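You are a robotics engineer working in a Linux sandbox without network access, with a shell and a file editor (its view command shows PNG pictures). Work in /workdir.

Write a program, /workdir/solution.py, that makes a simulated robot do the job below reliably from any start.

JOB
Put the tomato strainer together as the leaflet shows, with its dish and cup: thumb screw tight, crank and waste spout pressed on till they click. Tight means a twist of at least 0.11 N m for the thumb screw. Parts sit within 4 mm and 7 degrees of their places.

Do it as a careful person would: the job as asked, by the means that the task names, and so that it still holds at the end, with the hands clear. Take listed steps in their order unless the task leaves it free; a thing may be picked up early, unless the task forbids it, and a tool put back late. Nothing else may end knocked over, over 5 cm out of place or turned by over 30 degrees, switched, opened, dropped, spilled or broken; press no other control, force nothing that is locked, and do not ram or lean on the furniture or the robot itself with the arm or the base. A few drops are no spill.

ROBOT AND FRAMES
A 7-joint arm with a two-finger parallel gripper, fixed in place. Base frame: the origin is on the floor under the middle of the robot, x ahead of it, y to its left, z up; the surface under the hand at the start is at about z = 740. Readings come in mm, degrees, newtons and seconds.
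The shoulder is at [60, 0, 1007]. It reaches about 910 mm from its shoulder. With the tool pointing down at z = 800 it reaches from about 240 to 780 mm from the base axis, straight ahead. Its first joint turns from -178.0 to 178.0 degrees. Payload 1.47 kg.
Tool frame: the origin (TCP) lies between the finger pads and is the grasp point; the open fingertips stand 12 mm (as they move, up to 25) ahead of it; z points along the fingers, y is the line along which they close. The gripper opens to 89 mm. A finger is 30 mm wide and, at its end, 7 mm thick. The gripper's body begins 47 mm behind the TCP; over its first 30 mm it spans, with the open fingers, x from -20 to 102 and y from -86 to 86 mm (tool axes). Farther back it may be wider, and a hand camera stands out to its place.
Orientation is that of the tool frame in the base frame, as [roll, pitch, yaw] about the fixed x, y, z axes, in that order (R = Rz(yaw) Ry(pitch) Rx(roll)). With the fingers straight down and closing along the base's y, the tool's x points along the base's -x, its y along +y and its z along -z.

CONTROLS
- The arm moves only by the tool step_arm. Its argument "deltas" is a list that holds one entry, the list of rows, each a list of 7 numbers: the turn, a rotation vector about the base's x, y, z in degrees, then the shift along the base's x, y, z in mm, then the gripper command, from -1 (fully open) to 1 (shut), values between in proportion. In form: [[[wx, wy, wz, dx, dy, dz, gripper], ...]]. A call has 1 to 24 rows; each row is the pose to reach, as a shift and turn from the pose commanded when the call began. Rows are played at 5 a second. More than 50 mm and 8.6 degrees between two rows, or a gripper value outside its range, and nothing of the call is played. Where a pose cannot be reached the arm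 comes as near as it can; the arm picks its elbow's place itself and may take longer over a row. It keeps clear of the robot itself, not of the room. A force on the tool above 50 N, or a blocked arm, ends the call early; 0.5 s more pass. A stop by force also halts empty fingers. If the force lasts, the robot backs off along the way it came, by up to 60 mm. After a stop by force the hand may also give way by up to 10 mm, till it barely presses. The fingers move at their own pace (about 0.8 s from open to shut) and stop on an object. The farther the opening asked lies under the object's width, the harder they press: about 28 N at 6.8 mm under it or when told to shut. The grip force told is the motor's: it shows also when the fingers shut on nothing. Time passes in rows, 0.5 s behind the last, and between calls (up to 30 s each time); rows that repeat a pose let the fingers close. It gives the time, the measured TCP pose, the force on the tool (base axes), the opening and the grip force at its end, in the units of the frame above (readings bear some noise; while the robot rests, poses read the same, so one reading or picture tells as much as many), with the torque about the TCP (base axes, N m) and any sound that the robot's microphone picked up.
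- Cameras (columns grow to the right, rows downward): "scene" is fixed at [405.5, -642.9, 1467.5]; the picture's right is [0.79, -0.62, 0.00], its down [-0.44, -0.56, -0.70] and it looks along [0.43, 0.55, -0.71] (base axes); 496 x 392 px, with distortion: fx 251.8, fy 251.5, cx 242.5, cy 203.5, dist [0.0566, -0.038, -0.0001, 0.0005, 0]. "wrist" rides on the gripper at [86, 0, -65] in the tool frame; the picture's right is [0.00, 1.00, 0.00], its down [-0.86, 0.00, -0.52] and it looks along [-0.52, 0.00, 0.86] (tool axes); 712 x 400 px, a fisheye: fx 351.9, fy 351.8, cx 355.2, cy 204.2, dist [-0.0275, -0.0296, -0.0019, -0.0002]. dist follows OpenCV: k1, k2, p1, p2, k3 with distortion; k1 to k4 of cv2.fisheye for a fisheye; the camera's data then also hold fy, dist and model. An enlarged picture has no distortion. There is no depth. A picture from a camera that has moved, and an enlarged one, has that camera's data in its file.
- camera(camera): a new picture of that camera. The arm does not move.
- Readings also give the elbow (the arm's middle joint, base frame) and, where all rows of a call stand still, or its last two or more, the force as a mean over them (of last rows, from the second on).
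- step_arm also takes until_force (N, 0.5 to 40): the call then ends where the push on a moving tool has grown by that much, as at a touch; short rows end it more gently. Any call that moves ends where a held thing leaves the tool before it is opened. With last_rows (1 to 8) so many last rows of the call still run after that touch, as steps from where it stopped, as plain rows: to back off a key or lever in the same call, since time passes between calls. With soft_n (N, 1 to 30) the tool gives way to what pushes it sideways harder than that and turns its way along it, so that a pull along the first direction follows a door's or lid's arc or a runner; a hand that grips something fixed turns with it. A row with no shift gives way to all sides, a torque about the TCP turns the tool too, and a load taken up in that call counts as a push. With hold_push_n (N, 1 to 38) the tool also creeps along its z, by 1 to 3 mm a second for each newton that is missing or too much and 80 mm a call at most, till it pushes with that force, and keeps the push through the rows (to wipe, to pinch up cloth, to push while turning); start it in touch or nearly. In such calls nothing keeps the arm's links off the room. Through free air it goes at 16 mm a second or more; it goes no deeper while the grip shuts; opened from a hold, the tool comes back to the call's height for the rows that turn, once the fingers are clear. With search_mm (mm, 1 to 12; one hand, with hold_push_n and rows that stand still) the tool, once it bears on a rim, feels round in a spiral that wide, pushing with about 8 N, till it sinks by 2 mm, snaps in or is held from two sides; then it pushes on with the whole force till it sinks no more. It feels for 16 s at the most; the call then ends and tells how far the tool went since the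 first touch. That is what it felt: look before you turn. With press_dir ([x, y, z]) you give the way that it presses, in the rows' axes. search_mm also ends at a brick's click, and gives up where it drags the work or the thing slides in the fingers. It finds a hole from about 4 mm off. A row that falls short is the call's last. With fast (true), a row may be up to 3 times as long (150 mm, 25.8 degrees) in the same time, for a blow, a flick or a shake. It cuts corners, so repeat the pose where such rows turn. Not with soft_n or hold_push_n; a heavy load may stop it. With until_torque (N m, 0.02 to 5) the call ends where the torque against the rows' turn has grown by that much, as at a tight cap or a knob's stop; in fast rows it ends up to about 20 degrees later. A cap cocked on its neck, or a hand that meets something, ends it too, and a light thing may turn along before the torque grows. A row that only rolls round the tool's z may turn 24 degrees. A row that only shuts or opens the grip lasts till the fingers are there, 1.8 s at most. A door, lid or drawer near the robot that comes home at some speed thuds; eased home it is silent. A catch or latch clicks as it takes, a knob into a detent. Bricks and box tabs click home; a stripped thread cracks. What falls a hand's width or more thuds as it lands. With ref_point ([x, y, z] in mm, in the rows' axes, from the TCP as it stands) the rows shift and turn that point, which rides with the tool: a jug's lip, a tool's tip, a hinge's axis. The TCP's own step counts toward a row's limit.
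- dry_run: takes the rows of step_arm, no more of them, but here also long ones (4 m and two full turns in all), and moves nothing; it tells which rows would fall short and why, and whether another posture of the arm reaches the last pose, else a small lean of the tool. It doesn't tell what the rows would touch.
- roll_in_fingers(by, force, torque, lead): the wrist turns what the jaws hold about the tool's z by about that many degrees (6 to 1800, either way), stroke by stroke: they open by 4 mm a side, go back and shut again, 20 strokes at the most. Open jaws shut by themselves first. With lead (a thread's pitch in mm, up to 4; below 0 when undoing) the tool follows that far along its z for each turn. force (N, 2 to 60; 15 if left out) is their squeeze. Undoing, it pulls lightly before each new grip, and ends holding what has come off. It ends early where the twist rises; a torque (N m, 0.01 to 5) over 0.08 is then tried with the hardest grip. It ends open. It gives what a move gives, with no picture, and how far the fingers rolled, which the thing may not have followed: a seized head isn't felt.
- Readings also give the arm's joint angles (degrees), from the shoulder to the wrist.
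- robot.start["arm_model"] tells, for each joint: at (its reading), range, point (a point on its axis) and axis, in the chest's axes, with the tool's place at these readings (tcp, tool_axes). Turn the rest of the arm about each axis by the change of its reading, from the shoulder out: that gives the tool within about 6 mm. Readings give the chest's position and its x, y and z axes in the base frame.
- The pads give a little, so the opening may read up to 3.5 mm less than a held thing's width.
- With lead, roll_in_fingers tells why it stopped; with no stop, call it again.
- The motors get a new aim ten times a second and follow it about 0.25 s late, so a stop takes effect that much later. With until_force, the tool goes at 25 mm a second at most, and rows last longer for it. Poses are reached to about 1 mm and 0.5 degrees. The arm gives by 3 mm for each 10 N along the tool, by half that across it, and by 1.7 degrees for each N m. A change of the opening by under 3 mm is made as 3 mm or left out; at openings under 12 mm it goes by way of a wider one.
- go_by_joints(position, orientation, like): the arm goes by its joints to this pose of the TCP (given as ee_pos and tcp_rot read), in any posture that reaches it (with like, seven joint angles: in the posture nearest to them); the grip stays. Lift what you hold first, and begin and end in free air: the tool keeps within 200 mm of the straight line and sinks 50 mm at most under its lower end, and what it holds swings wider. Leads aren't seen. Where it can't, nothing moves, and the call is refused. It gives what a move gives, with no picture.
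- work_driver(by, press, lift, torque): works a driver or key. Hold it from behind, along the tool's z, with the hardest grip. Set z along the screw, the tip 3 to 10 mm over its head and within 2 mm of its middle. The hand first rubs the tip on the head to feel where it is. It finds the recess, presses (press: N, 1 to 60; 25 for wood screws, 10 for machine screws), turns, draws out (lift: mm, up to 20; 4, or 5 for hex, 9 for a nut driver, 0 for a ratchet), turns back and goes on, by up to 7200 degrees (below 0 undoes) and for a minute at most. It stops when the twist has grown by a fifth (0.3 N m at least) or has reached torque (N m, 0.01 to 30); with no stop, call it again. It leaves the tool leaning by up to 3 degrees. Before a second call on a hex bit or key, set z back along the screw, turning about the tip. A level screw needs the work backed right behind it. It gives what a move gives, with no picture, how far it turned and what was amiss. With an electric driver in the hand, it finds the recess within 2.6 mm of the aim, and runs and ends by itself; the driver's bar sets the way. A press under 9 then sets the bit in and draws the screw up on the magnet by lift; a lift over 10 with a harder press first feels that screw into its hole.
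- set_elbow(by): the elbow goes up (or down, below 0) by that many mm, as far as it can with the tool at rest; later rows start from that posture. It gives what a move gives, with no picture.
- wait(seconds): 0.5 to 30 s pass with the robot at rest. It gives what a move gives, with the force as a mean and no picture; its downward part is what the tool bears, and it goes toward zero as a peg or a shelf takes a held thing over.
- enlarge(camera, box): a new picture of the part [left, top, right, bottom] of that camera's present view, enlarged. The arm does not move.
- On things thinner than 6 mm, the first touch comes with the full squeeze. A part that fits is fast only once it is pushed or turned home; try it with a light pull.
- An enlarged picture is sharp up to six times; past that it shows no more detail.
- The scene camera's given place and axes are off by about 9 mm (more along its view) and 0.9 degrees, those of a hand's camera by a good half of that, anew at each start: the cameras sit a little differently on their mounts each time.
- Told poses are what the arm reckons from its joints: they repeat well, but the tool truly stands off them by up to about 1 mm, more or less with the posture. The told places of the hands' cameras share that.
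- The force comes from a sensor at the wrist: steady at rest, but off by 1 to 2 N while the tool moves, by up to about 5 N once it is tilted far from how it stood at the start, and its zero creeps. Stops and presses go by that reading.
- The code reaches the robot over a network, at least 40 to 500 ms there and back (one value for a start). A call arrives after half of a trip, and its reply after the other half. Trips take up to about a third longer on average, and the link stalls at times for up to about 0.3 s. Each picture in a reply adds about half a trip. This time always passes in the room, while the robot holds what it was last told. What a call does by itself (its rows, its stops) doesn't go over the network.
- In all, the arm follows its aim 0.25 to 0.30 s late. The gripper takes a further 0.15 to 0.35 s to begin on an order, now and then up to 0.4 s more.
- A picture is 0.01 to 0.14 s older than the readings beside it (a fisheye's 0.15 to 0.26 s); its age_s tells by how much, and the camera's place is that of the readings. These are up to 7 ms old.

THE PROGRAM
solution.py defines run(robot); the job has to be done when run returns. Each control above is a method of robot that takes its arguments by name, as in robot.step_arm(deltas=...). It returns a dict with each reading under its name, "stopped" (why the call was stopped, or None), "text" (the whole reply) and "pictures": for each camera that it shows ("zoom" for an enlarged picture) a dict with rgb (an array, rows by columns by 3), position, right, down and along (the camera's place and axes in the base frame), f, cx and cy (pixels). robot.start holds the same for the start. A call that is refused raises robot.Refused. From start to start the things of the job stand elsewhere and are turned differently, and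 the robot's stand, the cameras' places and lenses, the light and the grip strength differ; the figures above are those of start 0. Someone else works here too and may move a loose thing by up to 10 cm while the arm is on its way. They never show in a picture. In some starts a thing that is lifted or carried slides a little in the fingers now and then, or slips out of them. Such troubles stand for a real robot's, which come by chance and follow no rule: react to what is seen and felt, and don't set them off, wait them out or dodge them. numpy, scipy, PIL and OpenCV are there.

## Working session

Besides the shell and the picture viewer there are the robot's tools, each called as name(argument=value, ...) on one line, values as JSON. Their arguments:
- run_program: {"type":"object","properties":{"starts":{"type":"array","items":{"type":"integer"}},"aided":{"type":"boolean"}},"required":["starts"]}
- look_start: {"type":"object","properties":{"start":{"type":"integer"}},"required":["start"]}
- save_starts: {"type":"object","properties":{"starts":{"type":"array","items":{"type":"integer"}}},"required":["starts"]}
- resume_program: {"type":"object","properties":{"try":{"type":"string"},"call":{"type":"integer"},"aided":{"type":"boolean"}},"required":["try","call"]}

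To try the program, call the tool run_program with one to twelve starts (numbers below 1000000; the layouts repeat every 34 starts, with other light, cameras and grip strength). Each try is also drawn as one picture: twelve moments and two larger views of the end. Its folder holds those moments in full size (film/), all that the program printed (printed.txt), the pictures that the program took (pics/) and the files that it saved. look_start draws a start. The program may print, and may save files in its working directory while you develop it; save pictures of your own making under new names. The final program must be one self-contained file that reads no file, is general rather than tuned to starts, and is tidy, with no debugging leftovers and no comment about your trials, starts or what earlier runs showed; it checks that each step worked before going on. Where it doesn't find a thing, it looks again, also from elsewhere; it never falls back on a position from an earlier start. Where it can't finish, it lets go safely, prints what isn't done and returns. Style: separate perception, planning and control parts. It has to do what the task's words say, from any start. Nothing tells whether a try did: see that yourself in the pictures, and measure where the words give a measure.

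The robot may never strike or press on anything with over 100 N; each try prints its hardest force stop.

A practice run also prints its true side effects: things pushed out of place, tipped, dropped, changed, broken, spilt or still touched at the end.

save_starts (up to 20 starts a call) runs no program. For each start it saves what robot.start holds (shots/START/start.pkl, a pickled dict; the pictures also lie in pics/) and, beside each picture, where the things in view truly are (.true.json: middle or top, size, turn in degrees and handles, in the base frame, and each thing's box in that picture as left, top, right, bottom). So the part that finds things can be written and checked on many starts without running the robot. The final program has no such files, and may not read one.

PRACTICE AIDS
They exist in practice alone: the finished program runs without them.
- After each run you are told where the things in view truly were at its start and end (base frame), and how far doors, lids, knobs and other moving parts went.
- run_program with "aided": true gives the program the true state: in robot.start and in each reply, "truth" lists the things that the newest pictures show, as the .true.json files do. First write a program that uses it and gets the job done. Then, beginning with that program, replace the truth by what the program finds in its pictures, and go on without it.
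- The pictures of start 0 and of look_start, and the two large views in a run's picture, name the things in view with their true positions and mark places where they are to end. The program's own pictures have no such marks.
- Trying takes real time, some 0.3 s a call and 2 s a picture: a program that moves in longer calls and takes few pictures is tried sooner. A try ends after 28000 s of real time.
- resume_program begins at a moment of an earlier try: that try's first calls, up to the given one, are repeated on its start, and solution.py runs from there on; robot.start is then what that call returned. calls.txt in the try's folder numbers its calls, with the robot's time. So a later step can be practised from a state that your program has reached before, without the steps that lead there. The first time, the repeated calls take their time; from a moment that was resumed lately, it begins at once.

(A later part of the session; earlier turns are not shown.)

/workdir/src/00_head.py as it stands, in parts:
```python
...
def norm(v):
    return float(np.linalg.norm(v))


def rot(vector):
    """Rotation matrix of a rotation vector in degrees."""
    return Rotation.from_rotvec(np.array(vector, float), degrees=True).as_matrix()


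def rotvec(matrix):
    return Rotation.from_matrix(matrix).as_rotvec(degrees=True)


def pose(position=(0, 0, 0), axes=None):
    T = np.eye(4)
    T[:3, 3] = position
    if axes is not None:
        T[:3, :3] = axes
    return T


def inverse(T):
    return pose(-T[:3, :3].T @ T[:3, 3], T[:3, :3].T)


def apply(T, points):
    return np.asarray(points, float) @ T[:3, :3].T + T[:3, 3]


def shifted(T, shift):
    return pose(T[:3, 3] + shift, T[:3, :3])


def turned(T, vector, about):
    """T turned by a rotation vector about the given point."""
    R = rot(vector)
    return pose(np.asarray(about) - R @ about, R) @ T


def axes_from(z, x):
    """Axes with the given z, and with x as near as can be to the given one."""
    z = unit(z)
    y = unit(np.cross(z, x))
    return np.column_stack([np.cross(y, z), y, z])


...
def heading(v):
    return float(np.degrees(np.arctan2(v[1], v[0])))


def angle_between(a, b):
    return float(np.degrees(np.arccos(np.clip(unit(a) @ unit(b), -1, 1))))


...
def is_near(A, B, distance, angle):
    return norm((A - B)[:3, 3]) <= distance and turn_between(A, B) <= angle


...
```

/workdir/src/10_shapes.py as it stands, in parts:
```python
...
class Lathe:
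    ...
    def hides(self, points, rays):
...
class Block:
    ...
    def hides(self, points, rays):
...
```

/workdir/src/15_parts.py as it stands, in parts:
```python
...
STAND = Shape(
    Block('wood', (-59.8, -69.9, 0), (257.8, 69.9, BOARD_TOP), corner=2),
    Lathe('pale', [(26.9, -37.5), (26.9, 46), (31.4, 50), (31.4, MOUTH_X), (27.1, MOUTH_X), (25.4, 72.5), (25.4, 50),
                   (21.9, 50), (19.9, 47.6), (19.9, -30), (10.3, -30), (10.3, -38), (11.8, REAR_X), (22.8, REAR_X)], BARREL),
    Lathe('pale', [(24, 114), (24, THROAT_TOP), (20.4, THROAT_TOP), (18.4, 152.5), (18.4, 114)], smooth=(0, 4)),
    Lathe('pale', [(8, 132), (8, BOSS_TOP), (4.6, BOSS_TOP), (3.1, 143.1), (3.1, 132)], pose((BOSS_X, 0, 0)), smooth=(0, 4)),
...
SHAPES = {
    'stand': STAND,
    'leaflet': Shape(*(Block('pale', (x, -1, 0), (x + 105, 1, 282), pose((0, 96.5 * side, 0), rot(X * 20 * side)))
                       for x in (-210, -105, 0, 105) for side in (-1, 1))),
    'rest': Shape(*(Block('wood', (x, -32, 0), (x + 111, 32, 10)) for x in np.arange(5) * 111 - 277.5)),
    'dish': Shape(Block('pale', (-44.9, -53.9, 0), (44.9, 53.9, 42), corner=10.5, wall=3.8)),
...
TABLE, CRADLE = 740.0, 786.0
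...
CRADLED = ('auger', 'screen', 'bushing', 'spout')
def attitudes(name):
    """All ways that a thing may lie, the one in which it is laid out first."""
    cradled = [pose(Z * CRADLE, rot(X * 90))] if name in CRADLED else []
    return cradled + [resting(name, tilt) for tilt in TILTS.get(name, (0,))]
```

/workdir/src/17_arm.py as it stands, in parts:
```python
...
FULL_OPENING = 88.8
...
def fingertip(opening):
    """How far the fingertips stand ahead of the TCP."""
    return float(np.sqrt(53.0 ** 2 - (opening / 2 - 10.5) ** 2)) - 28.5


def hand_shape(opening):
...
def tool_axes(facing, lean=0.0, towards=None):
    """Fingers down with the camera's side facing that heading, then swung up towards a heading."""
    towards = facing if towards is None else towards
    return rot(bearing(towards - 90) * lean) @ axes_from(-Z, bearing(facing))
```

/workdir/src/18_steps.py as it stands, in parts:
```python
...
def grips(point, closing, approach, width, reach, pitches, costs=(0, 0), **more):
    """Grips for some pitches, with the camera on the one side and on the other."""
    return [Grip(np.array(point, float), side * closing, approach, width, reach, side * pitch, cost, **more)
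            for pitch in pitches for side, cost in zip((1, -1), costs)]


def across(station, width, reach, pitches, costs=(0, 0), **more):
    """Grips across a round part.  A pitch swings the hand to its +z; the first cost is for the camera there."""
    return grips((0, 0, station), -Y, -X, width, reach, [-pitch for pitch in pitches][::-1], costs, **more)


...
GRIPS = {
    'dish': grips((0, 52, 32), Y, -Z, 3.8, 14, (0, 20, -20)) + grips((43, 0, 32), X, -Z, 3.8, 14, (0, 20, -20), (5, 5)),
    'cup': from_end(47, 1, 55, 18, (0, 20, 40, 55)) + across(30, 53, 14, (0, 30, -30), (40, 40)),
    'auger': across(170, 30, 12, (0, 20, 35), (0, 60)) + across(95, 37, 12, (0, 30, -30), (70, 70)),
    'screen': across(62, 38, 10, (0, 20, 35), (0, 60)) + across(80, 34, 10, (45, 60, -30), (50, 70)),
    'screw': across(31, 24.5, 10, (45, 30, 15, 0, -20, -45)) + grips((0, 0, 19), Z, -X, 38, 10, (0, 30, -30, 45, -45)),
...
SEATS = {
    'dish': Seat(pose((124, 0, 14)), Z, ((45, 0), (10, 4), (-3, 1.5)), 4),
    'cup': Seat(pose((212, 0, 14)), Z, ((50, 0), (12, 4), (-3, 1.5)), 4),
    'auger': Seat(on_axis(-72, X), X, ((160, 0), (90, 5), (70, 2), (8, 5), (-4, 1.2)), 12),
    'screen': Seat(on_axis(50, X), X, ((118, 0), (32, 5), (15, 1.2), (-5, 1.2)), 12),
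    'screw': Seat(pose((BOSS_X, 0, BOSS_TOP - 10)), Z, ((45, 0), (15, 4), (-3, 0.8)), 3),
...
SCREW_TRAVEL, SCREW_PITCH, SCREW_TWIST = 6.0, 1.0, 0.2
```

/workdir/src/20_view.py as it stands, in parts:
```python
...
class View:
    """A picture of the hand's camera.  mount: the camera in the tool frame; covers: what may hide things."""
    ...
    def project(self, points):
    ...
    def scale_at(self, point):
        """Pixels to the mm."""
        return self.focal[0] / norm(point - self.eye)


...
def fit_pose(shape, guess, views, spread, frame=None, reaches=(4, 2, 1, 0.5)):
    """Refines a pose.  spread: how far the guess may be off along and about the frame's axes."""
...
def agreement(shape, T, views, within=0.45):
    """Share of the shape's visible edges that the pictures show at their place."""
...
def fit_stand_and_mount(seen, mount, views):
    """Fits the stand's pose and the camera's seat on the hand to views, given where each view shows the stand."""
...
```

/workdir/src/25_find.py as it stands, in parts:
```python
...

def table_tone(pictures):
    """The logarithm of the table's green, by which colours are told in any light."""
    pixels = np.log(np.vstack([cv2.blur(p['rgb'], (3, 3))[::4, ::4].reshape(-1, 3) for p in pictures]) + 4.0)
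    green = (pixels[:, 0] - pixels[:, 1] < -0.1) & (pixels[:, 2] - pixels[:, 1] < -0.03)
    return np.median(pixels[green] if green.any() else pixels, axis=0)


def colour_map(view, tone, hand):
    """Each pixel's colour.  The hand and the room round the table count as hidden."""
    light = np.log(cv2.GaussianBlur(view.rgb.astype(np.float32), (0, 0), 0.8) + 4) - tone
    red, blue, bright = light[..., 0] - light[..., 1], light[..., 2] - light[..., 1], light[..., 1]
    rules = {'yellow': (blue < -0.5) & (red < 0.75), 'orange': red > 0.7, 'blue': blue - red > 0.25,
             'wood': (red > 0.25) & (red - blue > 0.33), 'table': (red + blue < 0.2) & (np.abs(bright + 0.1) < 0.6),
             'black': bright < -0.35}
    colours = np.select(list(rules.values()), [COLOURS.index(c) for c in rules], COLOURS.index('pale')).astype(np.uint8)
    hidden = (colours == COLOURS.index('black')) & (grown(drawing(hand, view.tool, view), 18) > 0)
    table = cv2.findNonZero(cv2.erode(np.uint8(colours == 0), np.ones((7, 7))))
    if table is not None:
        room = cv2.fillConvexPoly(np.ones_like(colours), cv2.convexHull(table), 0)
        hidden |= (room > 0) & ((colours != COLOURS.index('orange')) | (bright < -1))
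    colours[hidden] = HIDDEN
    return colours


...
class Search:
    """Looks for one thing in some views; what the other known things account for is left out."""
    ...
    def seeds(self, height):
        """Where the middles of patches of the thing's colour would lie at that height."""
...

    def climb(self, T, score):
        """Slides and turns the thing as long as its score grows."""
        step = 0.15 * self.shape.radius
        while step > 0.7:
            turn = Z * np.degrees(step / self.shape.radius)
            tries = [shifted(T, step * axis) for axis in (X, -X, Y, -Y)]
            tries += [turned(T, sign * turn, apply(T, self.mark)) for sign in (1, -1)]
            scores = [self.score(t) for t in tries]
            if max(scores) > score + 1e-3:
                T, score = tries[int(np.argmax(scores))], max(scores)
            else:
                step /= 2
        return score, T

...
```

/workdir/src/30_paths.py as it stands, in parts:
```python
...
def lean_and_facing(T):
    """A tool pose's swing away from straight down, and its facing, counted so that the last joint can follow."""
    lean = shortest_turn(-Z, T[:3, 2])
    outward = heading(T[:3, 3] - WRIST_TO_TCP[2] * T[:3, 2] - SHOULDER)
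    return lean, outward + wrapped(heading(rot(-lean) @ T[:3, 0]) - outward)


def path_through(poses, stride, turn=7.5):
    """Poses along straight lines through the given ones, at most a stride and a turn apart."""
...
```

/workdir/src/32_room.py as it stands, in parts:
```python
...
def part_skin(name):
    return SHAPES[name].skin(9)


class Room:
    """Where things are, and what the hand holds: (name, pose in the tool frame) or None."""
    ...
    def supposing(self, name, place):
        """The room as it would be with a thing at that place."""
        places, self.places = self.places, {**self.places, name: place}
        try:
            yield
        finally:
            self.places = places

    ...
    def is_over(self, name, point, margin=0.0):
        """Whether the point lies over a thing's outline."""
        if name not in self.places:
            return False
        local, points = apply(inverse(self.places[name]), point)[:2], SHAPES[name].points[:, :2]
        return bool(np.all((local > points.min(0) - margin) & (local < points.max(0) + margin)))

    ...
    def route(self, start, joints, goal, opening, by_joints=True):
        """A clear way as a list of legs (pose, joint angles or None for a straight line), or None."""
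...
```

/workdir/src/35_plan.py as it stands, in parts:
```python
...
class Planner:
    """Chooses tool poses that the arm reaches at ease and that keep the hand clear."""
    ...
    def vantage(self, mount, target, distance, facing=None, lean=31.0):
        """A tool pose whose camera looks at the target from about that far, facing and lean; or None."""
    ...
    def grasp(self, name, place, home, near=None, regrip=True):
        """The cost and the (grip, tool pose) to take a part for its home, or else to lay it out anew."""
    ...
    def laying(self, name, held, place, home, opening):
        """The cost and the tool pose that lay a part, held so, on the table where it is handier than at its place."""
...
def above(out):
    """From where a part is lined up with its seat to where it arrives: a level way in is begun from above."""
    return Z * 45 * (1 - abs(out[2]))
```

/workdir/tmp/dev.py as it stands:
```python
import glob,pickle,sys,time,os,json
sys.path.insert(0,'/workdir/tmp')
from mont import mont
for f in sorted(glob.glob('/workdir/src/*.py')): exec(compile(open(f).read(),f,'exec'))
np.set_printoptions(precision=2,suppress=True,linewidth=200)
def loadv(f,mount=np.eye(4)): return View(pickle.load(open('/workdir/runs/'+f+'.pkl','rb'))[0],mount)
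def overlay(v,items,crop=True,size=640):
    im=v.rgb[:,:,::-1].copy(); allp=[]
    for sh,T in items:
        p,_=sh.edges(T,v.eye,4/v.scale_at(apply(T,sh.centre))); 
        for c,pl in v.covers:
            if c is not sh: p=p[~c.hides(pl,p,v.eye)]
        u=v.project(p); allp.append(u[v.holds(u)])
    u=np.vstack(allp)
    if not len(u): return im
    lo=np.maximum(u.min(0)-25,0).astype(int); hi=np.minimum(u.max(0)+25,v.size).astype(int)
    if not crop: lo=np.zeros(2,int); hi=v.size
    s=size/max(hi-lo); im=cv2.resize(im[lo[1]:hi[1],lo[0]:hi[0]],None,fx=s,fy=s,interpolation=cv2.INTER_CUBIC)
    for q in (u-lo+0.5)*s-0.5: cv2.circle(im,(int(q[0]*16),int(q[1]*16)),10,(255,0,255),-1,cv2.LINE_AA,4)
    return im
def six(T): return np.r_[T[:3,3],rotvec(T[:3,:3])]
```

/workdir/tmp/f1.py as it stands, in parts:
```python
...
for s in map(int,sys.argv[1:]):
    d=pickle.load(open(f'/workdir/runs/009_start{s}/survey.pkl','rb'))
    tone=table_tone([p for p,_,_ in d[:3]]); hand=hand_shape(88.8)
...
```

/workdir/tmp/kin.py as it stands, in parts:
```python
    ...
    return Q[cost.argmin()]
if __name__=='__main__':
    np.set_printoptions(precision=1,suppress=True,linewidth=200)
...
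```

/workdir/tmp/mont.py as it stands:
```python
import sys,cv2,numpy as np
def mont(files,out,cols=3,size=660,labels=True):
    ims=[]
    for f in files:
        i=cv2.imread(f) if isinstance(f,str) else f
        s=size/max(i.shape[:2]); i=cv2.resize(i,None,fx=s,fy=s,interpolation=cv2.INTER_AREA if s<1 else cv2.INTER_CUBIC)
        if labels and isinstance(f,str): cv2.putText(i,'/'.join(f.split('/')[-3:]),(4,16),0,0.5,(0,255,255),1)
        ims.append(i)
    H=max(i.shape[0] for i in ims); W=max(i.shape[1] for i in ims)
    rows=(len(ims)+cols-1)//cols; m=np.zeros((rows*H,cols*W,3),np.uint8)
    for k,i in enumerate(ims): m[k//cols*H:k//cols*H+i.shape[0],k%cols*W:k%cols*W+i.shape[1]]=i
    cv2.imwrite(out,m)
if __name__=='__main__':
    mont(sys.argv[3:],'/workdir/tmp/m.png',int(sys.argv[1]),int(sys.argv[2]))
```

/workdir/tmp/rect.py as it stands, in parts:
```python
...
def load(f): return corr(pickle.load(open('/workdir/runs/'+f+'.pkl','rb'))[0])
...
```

```bash
cd /workdir && python3 - <<'EOF'
p='/workdir/src/18_steps.py'; s=open(p).read()
s=s.replace("grips((0, 0, station), -Y, -X, width, reach, [-pitch for pitch in pitches][::-1], costs, **more)","grips((0, 0, station), Y, -X, width, reach, [-pitch for pitch in pitches], costs, **more)")
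open(p,'w').write(s)

p='/workdir/src/25_find.py'; s=open(p).read()
s=s.replace("    if table is not None:\n","    if table is not None and view.fisheye is not None:\n")
s=s[:s.index('    def climb(')]+'''    def climb(self, T, free=False):
        """Slides and turns the thing as long as its score grows; if free, also lifts and tilts it."""
        score, step = self.score(T), 0.15 * self.shape.radius
        while step > 0.7:
            turn = np.degrees(step / self.shape.radius)
            tries = [shifted(T, sign * step * axis) for axis in ((X, Y, Z) if free else (X, Y)) for sign in (1, -1)]
            tries += [turned(T, sign * turn * axis, apply(T, self.mark))
                      for axis in ((X, Y, Z) if free else (Z,)) for sign in (1, -1)]
            scores = [self.score(t) for t in tries]
            if max(scores) > score + 1e-3:
                T, score = tries[int(np.argmax(scores))], max(scores)
            else:
                step /= 2
        return score, T

    def candidates(self, ways, possible=lambda point: True):
        """Scores and poses, the best first.  ways: poses whose place on the table and turn about z are open."""
        tries = []
        for way in ways:
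            yaws = (0,) if self.shape.round and abs(way[2, 2]) > 0.99 else range(0, 360, 30)
            for seed in filter(possible, self.seeds(apply(way, self.mark)[2])):
                poses = (turned(way, Z * yaw, (0, 0, 0)) for yaw in yaws)
                poses = (shifted(T, seed - apply(T, self.mark)) for T in poses)
                tries += best_first((self.score(T), T) for T in poses)[:2]
        return best_first(self.climb(T) for _, T in best_first(tries)[:4 + len(ways)])


def best_first(scored):
    return sorted(scored, key=itemgetter(0), reverse=True)


# =============================================================================
# Perception: where a part is exactly
# =============================================================================

class Squeezed(Shape):
    """A soft thing, narrowed along a direction of the base frame."""

    def __init__(self, shape, direction, share):
        super().__init__(*shape.solids)
        self.direction, self.share = direction, share

    def edges(self, T, eye, spacing):
        points, tangents = super().edges(T, eye, spacing)
        return points - (1 - self.share) * np.outer((points - T[:3, 3]) @ self.direction, self.direction), tangents


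def sight(shape, guesses, views, spread, axes, enough=0.8, reaches=(6, 3, 1.5, 0.8, 0.5)):
    """Fits from each guess till one agrees well enough.  Returns the best agreement and pose."""
    best = 0.0, guesses[0]
    for guess in guesses:
        T = fit_pose(shape, guess, views, spread, pose(apply(guess, shape.centre), axes), reaches)
        best = max(best, (agreement(shape, T, views), T), key=itemgetter(0))
        if best[0] > enough:
            break
    return best


def lookalikes(name, T):
    """Poses whose outlines can't be told from T's from afar."""
    if name == 'auger':
        return [T @ pose(axes=rot(Z * spin)) for spin in range(0, 360, 60)]
    if name in ('spout', 'bushing'):
        return [T, turned(T, T[:3, 0] * 180, apply(T, SHAPES[name].centre))]
    return [T]


def sight_lying(name, guess, views, free=False):
    """A part that rests on something: at the guess's height and tilt, unless these are free."""
    level = axes_from(Z, guess[:3, 2] if abs(guess[2, 2]) < 0.9 else X)
    height, tilt = (8, 10) if free else (0.5, 0.5)
    spread = (10, 10, height, 30 if name == 'auger' else tilt, tilt, 10)
    return sight(SHAPES[name], lookalikes(name, guess), views, spread, level, enough=1, reaches=(8, 4, 2, 1, 0.5))


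def sight_held(name, held, view, gap, enough):
    """A part in the fingers, where it may have slid.  Returns the agreement and its pose in the tool frame."""
    shape, tool = SHAPES[name], view.tool
    if name == 'bushing':
        shape = Squeezed(shape, tool[:3, 1], min(gap / 32, 1))
    slides = [pose()] + [turned(pose((x, 0, z)), Y * pitch, (0, 0, 14)) for x, z, pitch in (
        (0, 6, 0), (7, 0, 0), (-7, 0, 0), (0, 0, 10), (0, 0, -10), (0, 0, 22), (0, 0, -22), (0, 12, 0))]
    spread = (4, 0.5, 4, 8 if name == 'auger' else 2, 7, 2)
    quality, T = sight(shape, [tool @ slide @ held for slide in slides], [view], spread, tool[:3, :3], enough)
    return quality, inverse(tool) @ T


def sight_seated(name, guess, views):
    """A part in its seat, which leaves it little play but along and about its own z."""
    sideways = 3 if name in ('dish', 'cup', 'plunger') else 1.2
    guesses = [guess @ pose((0, 0, along)) for along in (0, 6, -6)]
    if name == 'crank':
        guesses = [guess @ pose(axes=rot(Z * spin)) for spin in (0, 10, -10, 22, -22, 40, -40, 65, -65, 90, -90)]
    shape = SHAPES[name]
    fits = []
    for guess in guesses:
        frame = pose(apply(guess, shape.centre * Z), guess[:3, :3])
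        T = fit_pose(shape, guess, views, (sideways, sideways, 4, 2, 2, 12), frame)
        fits.append((agreement(shape, T, views), T))
        if fits[-1][0] > 0.7:
            break
    return best_first(fits)[0]


'''
open(p,'w').write(s)
EOF
cat > src/40_arm.py <<'EOF'
# =============================================================================
# Control: the arm
# =============================================================================

class Arm:
    """Moves the tool, and keeps the newest readings and what has been heard."""
    ROWS = 24

    def __init__(self, robot):
        self.robot, self.reading = robot, robot.start
        self.opening = FULL_OPENING
        self.heard = ''

    def note(self, reply):
        self.reading = reply
        self.heard += ' '.join(line for line in reply['text'].splitlines() if 'heard' in line)
        return reply['stopped']

    @property
    def tool(self):
        axes = Rotation.from_euler('xyz', self.reading['tcp_rot'], degrees=True).as_matrix()
        return pose(self.reading['ee_pos'], axes)

    @property
    def joints(self):
        return np.array(self.reading['joint angles'], float)

    @property
    def gap(self):
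        return float(self.reading['finger_gap'])

    @property
    def force(self):
        return np.array(self.reading['ft_force'], float)

    @property
    def is_holding(self):
        return self.gap > 1.2 and self.reading['finger_force'] > 1.2

    def rest(self, seconds=0.5):
        self.note(self.robot.wait(seconds=seconds))

    def follow(self, poses, **options):
        """Goes through the poses, five a second.  Returns why it stopped early, or None."""
        command = float(np.clip(1 - 2 * self.opening / FULL_OPENING, -1, 1))
        for first in range(0, len(poses), self.ROWS):
            start = self.tool
            rows = [[*rotvec(T[:3, :3] @ start[:3, :3].T), *(T[:3, 3] - start[:3, 3]), command]
                    for T in poses[first:first + self.ROWS]]
            stopped = self.note(self.robot.step_arm(deltas=[np.round(rows, 4).tolist()], **options))
            if stopped:
                return stopped
        return None

    def move(self, *targets, stride=30.0, **options):
        return self.follow(path_through([self.tool, *targets], stride), **options)

    def shift(self, shift, stride=20.0, **options):
        return self.move(shifted(self.tool, shift), stride=stride, **options)

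    def settle(self, *targets):
        """Goes to a near pose as exactly as the arm can, and comes to rest."""
        return self.follow(path_through([self.tool, *targets], 15) + [targets[-1]] * 2)

    def swing(self, target, joints):
        angles = Rotation.from_matrix(target[:3, :3]).as_euler('xyz', degrees=True)
        return self.note(self.robot.go_by_joints(position=target[:3, 3].tolist(), orientation=angles.tolist(),
                                                 like=joints.tolist()))

    def grip(self, opening):
        self.opening = opening
        self.follow([self.tool] * 3)

    def roll(self, degrees, torque, pitch):
        """Screws in what lies between the fingers.  Returns why it stopped, or None; it ends open."""
        stopped = self.note(self.robot.roll_in_fingers(by=degrees, force=15, torque=torque, lead=pitch))
        self.opening = max(self.gap, 36)
        return stopped


EOF
cat > src/45_eyes.py <<'EOF'
# =============================================================================
# Control: the hand's camera
# =============================================================================

class Eyes:
    """Takes pictures with the hand's camera."""
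    SIZE = np.array([712, 400])

    def __init__(self, arm, room):
        self.arm, self.room = arm, room
        self.lens = arm.robot.start['pictures']['wrist']
        told = pose(self.lens['position'], axes_from(self.lens['along'], self.lens['right']))
        self.told_mount = self.mount = inverse(arm.tool) @ told
        self.tone = None

    def view(self, picture):
        axes = axes_from(picture['along'], picture['right']) @ self.told_mount[:3, :3].T
        tool = pose(self.arm.tool[:3, 3], axes)
        return View(picture, tool, self.mount, [(hand_shape(self.arm.gap), tool)])

    def tell_colours(self, views):
        if self.tone is None:
            self.tone = table_tone(views)
        for view in views:
            view.colours = colour_map(view, self.tone, view.covers[0][0])
        return views

    def wide(self):
        self.arm.rest()
        return self.view(self.arm.robot.camera(camera='wrist')['pictures']['wrist'])

    def close(self, name, points, margin=14.0):
        """An enlarged picture of some points of a thing, with a margin (mm) round them."""
        self.arm.rest()
        lens = View(self.lens, self.arm.tool, self.mount)
        pixels = np.clip(lens.project(points), 0, self.SIZE)
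        side = np.ptp(pixels, axis=0).max() + 2 * margin * lens.scale_at(points.mean(0))
        half = np.clip(side, 120, self.SIZE[1]) / 2
        middle = np.clip((pixels.min(0) + pixels.max(0)) / 2, half, self.SIZE - half)
        box = [int(round(v)) for v in (*(middle - half), *(middle + half))]
        view = self.view(self.arm.robot.enlarge(camera='wrist', box=box)['pictures']['zoom'])
        things = {other: T for other, T in self.room.places.items() if other in SEATS or other == 'stand'}
        if self.room.load:
            things[self.room.load[0]] = view.tool @ self.room.load[1]
        sample = points[::len(points) // 150 + 1]
        view.covers += [(SHAPES[other], T) for other, T in things.items()
                        if other != name and SHAPES[other].hides(T, sample, view.eye).any()]
        return view


EOF
cat > src/50_hand.py <<'EOF'
# =============================================================================
# Control: getting about, and finding things
# =============================================================================

class Mishap(Exception):
    """Something went wrong that another try may put right."""


class Missing(Mishap):
    """A part isn't where it was thought to be; near is where to look first."""

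    def __init__(self, what, near):
        super().__init__(what)
        self.near = near


class Scout:
    """Takes the hand about the table, and keeps the room's places true."""
    SURVEY = ((600, -280), (550, -30), (640, 200), (560, 460))
    FARTHER = ((430, 130), (760, 330), (480, 620), (430, -330), (740, -60), (720, 560), (640, -470))
    FIXTURES = ('stand', 'leaflet', 'rest', 'block')
    BY_SIZE = ('hopper', 'dish', 'cup', 'auger', 'screen', 'plunger', 'spout', 'crank', 'bushing', 'screw')
    AGREED = 0.5

    def __init__(self, arm, room):
        self.arm, self.room = arm, room
        self.eyes, self.planner = Eyes(arm, room), Planner(room)

    def check_load(self):
        if self.room.load and not self.arm.is_holding:
            name, held = self.room.load
            self.room.load = None
            raise Missing(f'the {name} slipped out of the fingers', apply(self.arm.tool @ held, SHAPES[name].centre))

    def go(self, goal):
        """Goes to a tool pose by a clear way."""
        arm = self.arm
        if goal is None:
            raise Mishap('no pose of the hand is in reach and clear')
        if not self.room.load and abs(arm.gap - arm.opening) > 4:
            arm.grip(arm.opening)
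        for by_joints in (True, False, True):
            legs = self.room.route(arm.tool, arm.joints, goal, arm.gap, by_joints)
            try:
                for target, joints in legs or ():
                    stopped = arm.move(target) if joints is None else arm.swing(target, joints)
                    self.check_load()
                    if stopped:
                        raise Mishap(f'the arm was stopped on its way: {stopped}')
                    if not is_near(arm.tool, target, 6, 4):
                        break
            except arm.robot.Refused:
                continue
            if is_near(arm.tool, goal, 6, 4):
                return
        raise Mishap('the arm finds no way')

    def face(self, target, distance, facing=None, lean=31.0):
        self.go(self.planner.vantage(self.eyes.mount, target, distance, facing, lean))

    def overlook(self, spot, distance=460):
        self.face(np.array([*spot[:2], TABLE]), distance, facing=heading(spot) / 3)
        return self.eyes.wide()

    def survey(self):
        """Finds the stand, the parts and the things that are in the way."""
        places = self.room.places
        views = []
        for count, spot in enumerate(self.SURVEY + self.FARTHER, 1):
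            views.append(self.overlook(spot))
            if count >= len(self.SURVEY):
                self.spot_all(('stand',), self.eyes.tell_colours(views))
            if 'stand' in places:
                break
        else:
            raise Mishap('the strainer\'s stand is not to be seen')
        self.spot_all(self.FIXTURES[1:] + ('hopper', 'dish', 'cup', 'plunger'), views)
        self.calibrate()
        for view in views:
            view.camera = view.tool @ self.eyes.mount
        self.spot_all(self.FIXTURES[1:] + self.BY_SIZE, views)

    def spot_all(self, names, views):
        """Notes the rough places of things that lie as they were laid out."""
        for name in names:
            found = Search(name, views, self.room.places).candidates(
                attitudes(name)[:1], lambda point: name not in CRADLED or self.room.is_over('rest', point, 10))
            if found and found[0][0] > 0.1:
                self.room.places[name] = found[0][1]
        if 'spout' in names and 'spout' in self.room.places:
            forward = self.room.places['stand'][:3, 0]
            self.room.places['spout'] = max(lookalikes('spout', self.room.places['spout']), key=lambda T: T[:3, 2] @ forward)

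    def calibrate(self):
        """Measures the stand's place, and the camera's seat on the hand, from several sides."""
        stand, views, seen = self.room.places['stand'], [], []
        ahead = heading(stand[:3, 1])
        for target, distance, facing, lean in (((-10, 0, 110), 260, 90, 10), ((20, 0, 120), 230, 0, 0),
                                               ((90, 0, 30), 400, 0, 31), ((30, 0, 120), 260, 0, 55),
                                               ((50, 0, 110), 250, -90, 0)):
            self.face(apply(stand, target), distance, ahead + facing, lean)
            points = STAND.points if distance > 300 else STAND.points[STAND.points[:, 0] < 100]
            view = self.eyes.close('stand', apply(stand, points))
            rough = Search('stand', self.eyes.tell_colours([view]), {}).climb(stand)[1]
            seen.append(fit_pose(STAND, rough, [view], (6, 6, 6, 1, 1, 2), reaches=(6, 4, 2, 1)))
            views.append(view)
        self.room.places['stand'], self.eyes.mount = fit_stand_and_mount(seen, self.eyes.mount, views)

    def stand_from_here(self, near):
        """The stand's pose as this posture of the arm has it, seen round a point."""
        stand = self.room.places['stand']
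        points = apply(stand, part_skin('stand'))
        points = points[np.linalg.norm(points - near, axis=1) < 80]
        view = self.eyes.close('stand', points)
        T = fit_pose(STAND, stand, [view], (0.8, 0.8, 0.8, 0.03, 0.03, 0.05), pose(near), reaches=(2, 1, 0.6))
        return T if agreement(STAND, T, [view]) > 0.55 else stand

    def picture_of(self, name, place=None):
        place = self.room.places[name] if place is None else place
        return self.eyes.close(name, apply(place, SHAPES[name].points))

    def inspect(self, name):
        """Measures the place of a loose part that is in view."""
        view = self.picture_of(name)
        quality, T = sight_lying(name, self.room.places[name], [view])
        if quality < self.AGREED + 0.15:
            rough = Search(name, self.eyes.tell_colours([view]), self.room.places).climb(self.room.places[name])[1]
            quality, T = best_first([(quality, T), sight_lying(name, rough, [view])])[0]
        if quality < self.AGREED:
            raise Missing(f'the {name} is not where it was', self.room.centre(name))
        self.room.places[name] = T

    def inspect_load(self, enough=0.7):
        """Measures how the part sits in the fingers.  Returns how well the picture agrees."""
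        name, held = self.room.load
        view = self.picture_of(name, self.arm.tool @ held)
        self.check_load()
        quality, held = sight_held(name, held, view, self.arm.gap, enough)
        self.room.load = name, held
        return quality

    def search(self, name, near):
        """Looks for a lost part, first near a point and then all over the table."""
        places = self.room.places
        places.pop(name, None)
        self.arm.opening = FULL_OPENING
        self.arm.rest(1.5)
        spots = sorted(self.SURVEY + self.FARTHER, key=lambda spot: norm(near[:2] - spot))
        for spot in ([] if near is None else [near]) + spots:
            try:
                views = self.eyes.tell_colours([self.overlook(spot, 400)])
                tried = []
                for score, T in Search(name, views, places).candidates(attitudes(name)):
                    centre = apply(T, SHAPES[name].centre)
                    if score > 0.1 and len(tried) < 2 and all(norm(centre - other) > 30 for other in tried):
                        tried.append(centre)
                        if self.confirm(name, T):
                            return
            except Mishap as mishap:
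                print(f'Looking for the {name}: {mishap}.')
        raise Mishap(f'the {name} is not to be seen')

    def confirm(self, name, rough):
        """Looks at a likely place from two sides, and notes the part's pose if it is there."""
        shape, views = SHAPES[name], []
        centre = apply(rough, shape.centre)
        axis = heading(rough[:3, 2]) if abs(rough[2, 2]) < 0.9 else heading(centre) + 90
        with self.room.supposing(name, rough):
            for facing in (axis, axis + 180):
                self.face(centre, 150 + 1.3 * shape.radius, facing, 0)
                views.append(self.eyes.close(name, apply(rough, shape.points), margin=30))
        search = Search(name, self.eyes.tell_colours(views), self.room.places)
        found = search.candidates(attitudes(name), lambda point: norm((point - centre)[:2]) < shape.radius + 25)
        climbed = best_first(search.climb(T, free=True) for T in [rough] + [T for _, T in found[:3]])
        quality, T = best_first(sight_lying(name, T, views, free=True) for _, T in climbed[:3])[0]
        if quality > self.AGREED:
            self.room.places[name] = T
        return quality > self.AGREED


EOF
cat > src/60_job.py <<'EOF'
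# =============================================================================
# Control: handling the parts
# =============================================================================

class Fitter:
    """Takes parts up and fits them."""
    # Sideways shifts (mm) for the tries at a seat.
    NUDGES = ((0, 0), (0, 0), (1.3, 0), (-1.3, 0), (0, 1.3), (0, -1.3))

    def __init__(self, robot):
        self.arm, self.room = Arm(robot), Room()
        self.scout = Scout(self.arm, self.room)
        self.planner = self.scout.planner
        self.release = FULL_OPENING

    def home(self, name, stand=None):
        """Where a part belongs.  The spout follows the screen, which hangs a little in the barrel."""
        places = self.room.places
        home = (places['stand'] if stand is None else stand) @ SEATS[name].home
        if name == 'spout':
            home = home @ inverse(places['stand'] @ SEATS['spout'].home) @ places['screen'] @ pose(Z * 98)
        return home

    def way_out(self, name):
        return self.room.places['stand'][:3, :3] @ SEATS[name].out

    def offsets(self, name, T):
        """How far a pose stands out of the part's seat, how far to its side, and its tilt from it."""
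        home, out = self.home(name), self.way_out(name)
        point = SHAPES[name].centre * Z
        shift = apply(T, point) - apply(home, point)
        tilt = angle_between(T[:3, 2], home[:3, 2])
        if name == 'dish':
            tilt = max(tilt, min(angle_between(T[:3, 0], side * home[:3, 0]) for side in (1, -1)))
        return shift @ out, norm(shift - (shift @ out) * out), tilt

    def is_on_its_way(self, name, T):
        """Whether a part at T is in its seat's mouth, so that it can only move along the way in."""
        out, aside, tilt = self.offsets(name, T)
        return abs(SEATS[name].out[2]) < 0.5 and out < SEATS[name].lead - 8 and aside < 8 and tilt < 12

    def take(self, name):
        """Grips a part, and lifts it unless it is in its seat's mouth."""
        arm, room = self.arm, self.room
        tool = None
        for _ in range(4):
            previous = tool
            _, plan = self.planner.grasp(name, room.places[name], self.home(name), near=previous)
            if plan is None:
                raise Missing(f'there is no way to grip the {name}', room.centre(name))
            grip, tool = plan
            if previous is not None and is_near(tool, previous, 20, 20):
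                break
            arm.opening = grip.opening
            self.scout.go(shifted(tool, Z * HOVER))
            self.scout.inspect(name)
        arm.opening = grip.opening
        arm.settle(shifted(tool, Z * (HOVER - 15)))
        arm.follow(path_through([arm.tool, shifted(tool, Z * 8)], 5) + path_through([shifted(tool, Z * 8), tool], 2),
                   until_force=4)
        if is_near(arm.tool, tool, 3.5, 5):
            arm.grip(grip.squeeze)
        if not arm.is_holding or abs(arm.gap - grip.width) > 6:
            arm.grip(grip.opening)
            arm.shift(Z * HOVER)
            raise Missing(f'the fingers missed the {name}', room.centre(name))
        place = room.places.pop(name)
        held = inverse(arm.tool) @ place
        room.load = name, shifted(held, -Y * (held @ grip.tool)[1, 3])
        self.release = grip.opening - 6
        if not self.is_on_its_way(name, place):
            arm.shift(Z * 45, stride=12)

    def let_go(self):
        """Opens the fingers and takes them away upwards."""
        name, held = self.room.load
        self.room.places[name], self.room.load = self.arm.tool @ held, None
        self.arm.grip(self.release)
        self.arm.shift(Z * HOVER, stride=15)

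    def lay_aside(self):
        """Puts the held part on the table, so that it can be gripped in a better way."""
        name, held = self.room.load
        tool = self.planner.laying(name, held, self.arm.tool @ held, self.home(name), self.release + 6)[1]
        self.scout.go(None if tool is None else shifted(tool, Z * 40))
        self.arm.move(shifted(tool, Z * 12), stride=4, until_force=3)
        self.arm.move(shifted(tool, -Z * 6), stride=1.2, until_force=2.5)
        self.scout.check_load()
        self.let_go()

    def seating(self, name, stand=None, near=None):
        return self.planner.seating(name, self.room.load[1], self.home(name, stand), self.release, near)[1]

    def insert(self, name):
        """Brings the held part to its seat and pushes it home.  Returns whether it got there."""
        arm, scout, seat, out = self.arm, self.scout, SEATS[name], self.way_out(name)
        quality = scout.inspect_load()
        if self.is_on_its_way(name, arm.tool @ self.room.load[1]):
            arm.shift(out * (seat.lead - self.offsets(name, arm.tool @ self.room.load[1])[0]), stride=4, until_force=20)
            arm.shift(above(out))
        tool = self.seating(name)
        if tool is None:
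            return False
        scout.go(shifted(tool, out * seat.lead + above(out)))
        stand = scout.stand_from_here(apply(self.home(name), SHAPES[name].centre * Z))
        across_way = axes_from(out, stand[:3, 1])[:, :2]
        for nudge in self.NUDGES:
            for _ in range(3):
                tool = self.seating(name, stand, near=tool)
                if tool is None:
                    arm.shift(above(out))
                    return False
                arm.settle(shifted(tool, out * seat.lead))
                held = self.room.load[1]
                quality = scout.inspect_load(enough=0.9 * quality)
                if is_near(held, self.room.load[1], 3, 3):
                    break
            tool = shifted(tool @ held @ inverse(self.room.load[1]), across_way @ nudge)
            if self.push_home(name, tool):
                return True
            arm.move(shifted(tool, out * seat.lead), stride=5)
            scout.check_load()
        arm.shift(above(out))
        return False

    def push_home(self, name, tool):
        """Goes along the way in to the tool pose, gently.  Returns whether the part is home, with its click."""
        arm, seat, out = self.arm, SEATS[name], self.way_out(name)
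        rows = path_through([arm.tool, shifted(tool, out * seat.lead)], 2)
        for (start, _), (end, stride) in zip(seat.legs, seat.legs[1:]):
            rows += path_through([shifted(tool, out * start), shifted(tool, out * end)], stride)
        arm.heard = ''
        arm.follow(rows, until_force=seat.push)
        self.scout.check_load()
        if (arm.tool - tool)[:3, 3] @ out > (6 if seat.snaps else 2.2):
            return False
        for _ in range(4 if seat.snaps else 0):
            if 'snap' in arm.heard or 'click' in arm.heard:
                return True
            if arm.force @ out < 22:
                arm.shift(-out * 3, stride=1, until_force=12)
        return not seat.snaps or 'snap' in arm.heard or 'click' in arm.heard

    def is_seated(self, name, slack=3.0):
        """Looks at a part from where the hand is, notes its place, and tells whether that is its seat."""
        guess = self.room.places[name]
        quality, T = sight_seated(name, guess, [self.scout.picture_of(name)])
        if quality < Scout.AGREED - 0.05:
            self.scout.face(self.room.centre(name), 170 + SHAPES[name].radius, heading(self.room.places['stand'][:3, 1]), 50)
            quality, T = sight_seated(name, guess, [self.scout.picture_of(name)])
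        if quality < Scout.AGREED - 0.05:
            raise Missing(f'the {name} has not stayed in its place', self.room.centre(name))
        self.room.places[name] = T
        out, aside, tilt = self.offsets(name, T)
        return np.hypot(out, aside) < slack and tilt < 6

    def tighten_screw(self):
        """Screws in the thumb screw that stands in its boss, till it is tight."""
        arm, scout, home = self.arm, self.scout, self.home('screw')
        start = self.room.places['screw'][2, 3]
        tool = pose((*home[:2, 3], start + 27 + fingertip(24.5)), tool_axes(heading(home[:3, 3])))
        arm.opening = 40
        scout.go(shifted(tool, Z * 40))
        tool = shifted(tool, (self.home('screw', scout.stand_from_here(home[:3, 3])) - home)[:3, 3] * (1, 1, 0))
        arm.settle(shifted(tool, Z * 25))
        arm.move(tool, stride=3, until_force=4)
        stopped = 'the fingers do not get round it'
        if is_near(arm.tool, tool, 3, 3):
            for degrees in (1440, 1080, 720):
                stopped = arm.roll(degrees, SCREW_TWIST, SCREW_PITCH)
                if stopped:
                    break
        arm.grip(40)
        arm.shift(Z * HOVER)
        self.room.places['screw'] = shifted(home, -Z * SCREW_TRAVEL)
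        scout.face(self.room.centre('screw'), 170, heading(self.room.places['stand'][:3, 1]), 75)
        quality, T = sight_seated('screw', self.room.places['screw'], [scout.picture_of('screw')])
        if quality < Scout.AGREED - 0.05:
            raise Missing('the thumb screw is not in its boss', home[:3, 3])
        self.room.places['screw'] = T
        return 'twist' in (stopped or '') and home[2, 3] - T[2, 3] > SCREW_TRAVEL - 1.5

    def hang_crank(self):
        """Sets the crank hanging straight down, by closing the fingers loosely round its handle."""
        arm, home = self.arm, self.home('crank')
        hanging = self.room.places['crank']
        if angle_between(hanging[:3, 0], home[:3, 0]) < 2:
            return
        out = self.way_out('crank')
        tool = pose(apply(home, (68, 0, 58)), tool_axes(heading(out), -15)) @ pose(Z * (6 - fingertip(24)))
        arm.opening = 70
        self.scout.go(shifted(tool, Z * 90))
        arm.move(tool, stride=5, until_force=4)
        if is_near(arm.tool, tool, 4, 4):
            arm.grip(24)
            arm.grip(50)
            self.room.places['crank'] = pose(hanging[:3, 3], home[:3, :3])
        arm.shift(Z * 90)

    def place(self, name):
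        """Gets a part into its seat from wherever it is."""
        if not self.room.load:
            self.take(name)
        if not self.insert(name):
            self.lay_aside()
            return False
        self.let_go()
        if name == 'crank':
            self.arm.rest(3)
            self.room.places[name] = pose(self.room.places[name][:3, 3], self.home(name)[:3, :3])
        return self.is_seated(name)


# =============================================================================
# The job
# =============================================================================

class Job:
    TRIES = 7

    def __init__(self, robot):
        self.fitter = Fitter(robot)
        self.arm, self.room, self.scout = self.fitter.arm, self.fitter.room, self.fitter.scout
        self.done = []

    def fit(self, name):
        """Does one step of the leaflet, trying again after mishaps.  Returns whether it is done."""
        fitter, near, seated = self.fitter, self.room.places['stand'][:3, 3], False
        for _ in range(self.TRIES):
            try:
                if name not in self.room.places and not self.room.load:
                    self.scout.search(name, near)
                seated = seated or fitter.place(name)
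                if seated and name == 'crank':
                    fitter.hang_crank()
                if seated and (name != 'screw' or fitter.tighten_screw()):
                    return True
                print(f'The {name} is not yet in its place.')
            except Missing as mishap:
                print(f'Trying again: {mishap}.')
                self.room.places.pop(name, None)
                near, seated = mishap.near, False
            except Mishap as mishap:
                print(f'Trying again: {mishap}.')
        return False

    def work(self):
        self.scout.survey()
        for name in SEATS:
            if not self.fit(name):
                return
            print(f'The {name} is in its place.')
            self.done.append(name)

    def finish(self):
        """Leaves nothing in the hand, and the hand clear."""
        if self.room.load:
            self.fitter.lay_aside()
        self.arm.opening = FULL_OPENING
        self.scout.overlook((480, 0), 420)


def run(robot):
    job = Job(robot)
    for part in (job.work, job.finish):
        try:
            part()
        except (Mishap, robot.Refused) as mishap:
            print(f'Stopped: {mishap}.')
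    left = [name for name in SEATS if name not in job.done]
    print('Not done: ' + ', '.join(left) + '.' if left else 'The strainer is put together.')
EOF
python3 - <<'EOF'
p='/workdir/src/25_find.py'; s=open(p).read()
s=s.replace("def table_tone(pictures):","def table_tone(views):").replace("cv2.blur(p['rgb'], (3, 3))[::4, ::4].reshape(-1, 3) for p in pictures","cv2.blur(view.rgb, (3, 3))[::4, ::4].reshape(-1, 3) for view in views")
open(p,'w').write(s)
EOF
cat > tmp/p1.py <<'EOF'
# offline planner test on survey data
from dev import *
MOUNT0=pose((86.3,0,-64.6),axes_from((-.5166,0,.8562),Y))
def layout(s):
    f=f'/workdir/tmp/lay{s}.pkl'
    if os.path.exists(f): return pickle.load(open(f,'rb'))
    d=pickle.load(open(f'/workdir/runs/009_start{s}/survey.pkl','rb')); hand=hand_shape(88.8)
    views=[View(p,t,MOUNT0) for p,t,_ in d]; tone=table_tone(views)
    for v in views: v.colours=colour_map(v,tone,hand)
    sc=Scout.__new__(Scout); sc.room=Room(); sc.spot_all(Scout.FIXTURES+Scout.BY_SIZE,views)
    P=sc.room.places; P['stand']=pose(np.round((P['stand'][:3,3]-(20,20,40))/50)*50+(20,20,40),rot(Z*-90))
    pickle.dump(P,open(f,'wb')); return P
def desc(T):
    l,f=lean_and_facing(T); return f'lean {norm(l):.0f}>{heading(T[:3,2]):.0f} face {f:.0f}'
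if __name__=='__main__':
  for s in map(int,sys.argv[1:]):
    room=Room(); room.places=layout(s); pl=Planner(room); S=room.places['stand']; print('start',s,S[:3,3])
    for n,seat in SEATS.items():
        t0=time.time(); home=S@seat.home; c,plan=pl.grasp(n,room.places[n],home)
        if plan is None: print('  ',n,'NONE',room.centre(n)); room.places[n]=home; continue
        g,T=plan; c2,T2=pl.seating(n,inverse(g.tool),home,g.opening-6)
        print(f'   {n:8s} r={norm(room.centre(n)[:2]):.0f} cost {c:.0f} grip#{GRIPS[n].index(g)} pick {desc(T)} | '+(f'seat {c2:.0f} {desc(T2)}' if T2 is not None else 'REGRIP'),f'{time.time()-t0:.1f}s')
        room.places[n]=home
EOF
cd tmp && timeout 550 python3 p1.py 0 1 4
```

```text
start 0 [670. 170. 740.]
   dish     r=709 cost 10 grip#6 pick lean 0>0 face -76 | seat 0 lean 0>0 face 0 0.2s
   cup      r=711 cost 4 grip#0 pick lean 0>0 face -19 | seat 3 lean 0>0 face -60 0.5s
   auger    r=473 cost 26 grip#0 pick lean 0>-130 face -85 | seat 8 lean 0>0 face -90 0.3s
   screen   r=526 cost 12 grip#0 pick lean 0>-129 face -84 | seat 8 lean 0>0 face -90 0.2s
   screw    r=798 cost 215 grip#13 pick lean 15>60 face 60 | REGRIP 416.0s
   bushing  r=498 cost 54 grip#0 pick lean 0>169 face -146 | seat 18 lean 15>0 face 90 16.4sTraceback (most recent call last):
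  File "/workdir/tmp/p1.py", line 19, in <module>
    t0=time.time(); home=S@seat.home; c,plan=pl.grasp(n,room.places[n],home)
                                                        ~~~~~~~~~~~^^^
KeyError: 'crank'
```

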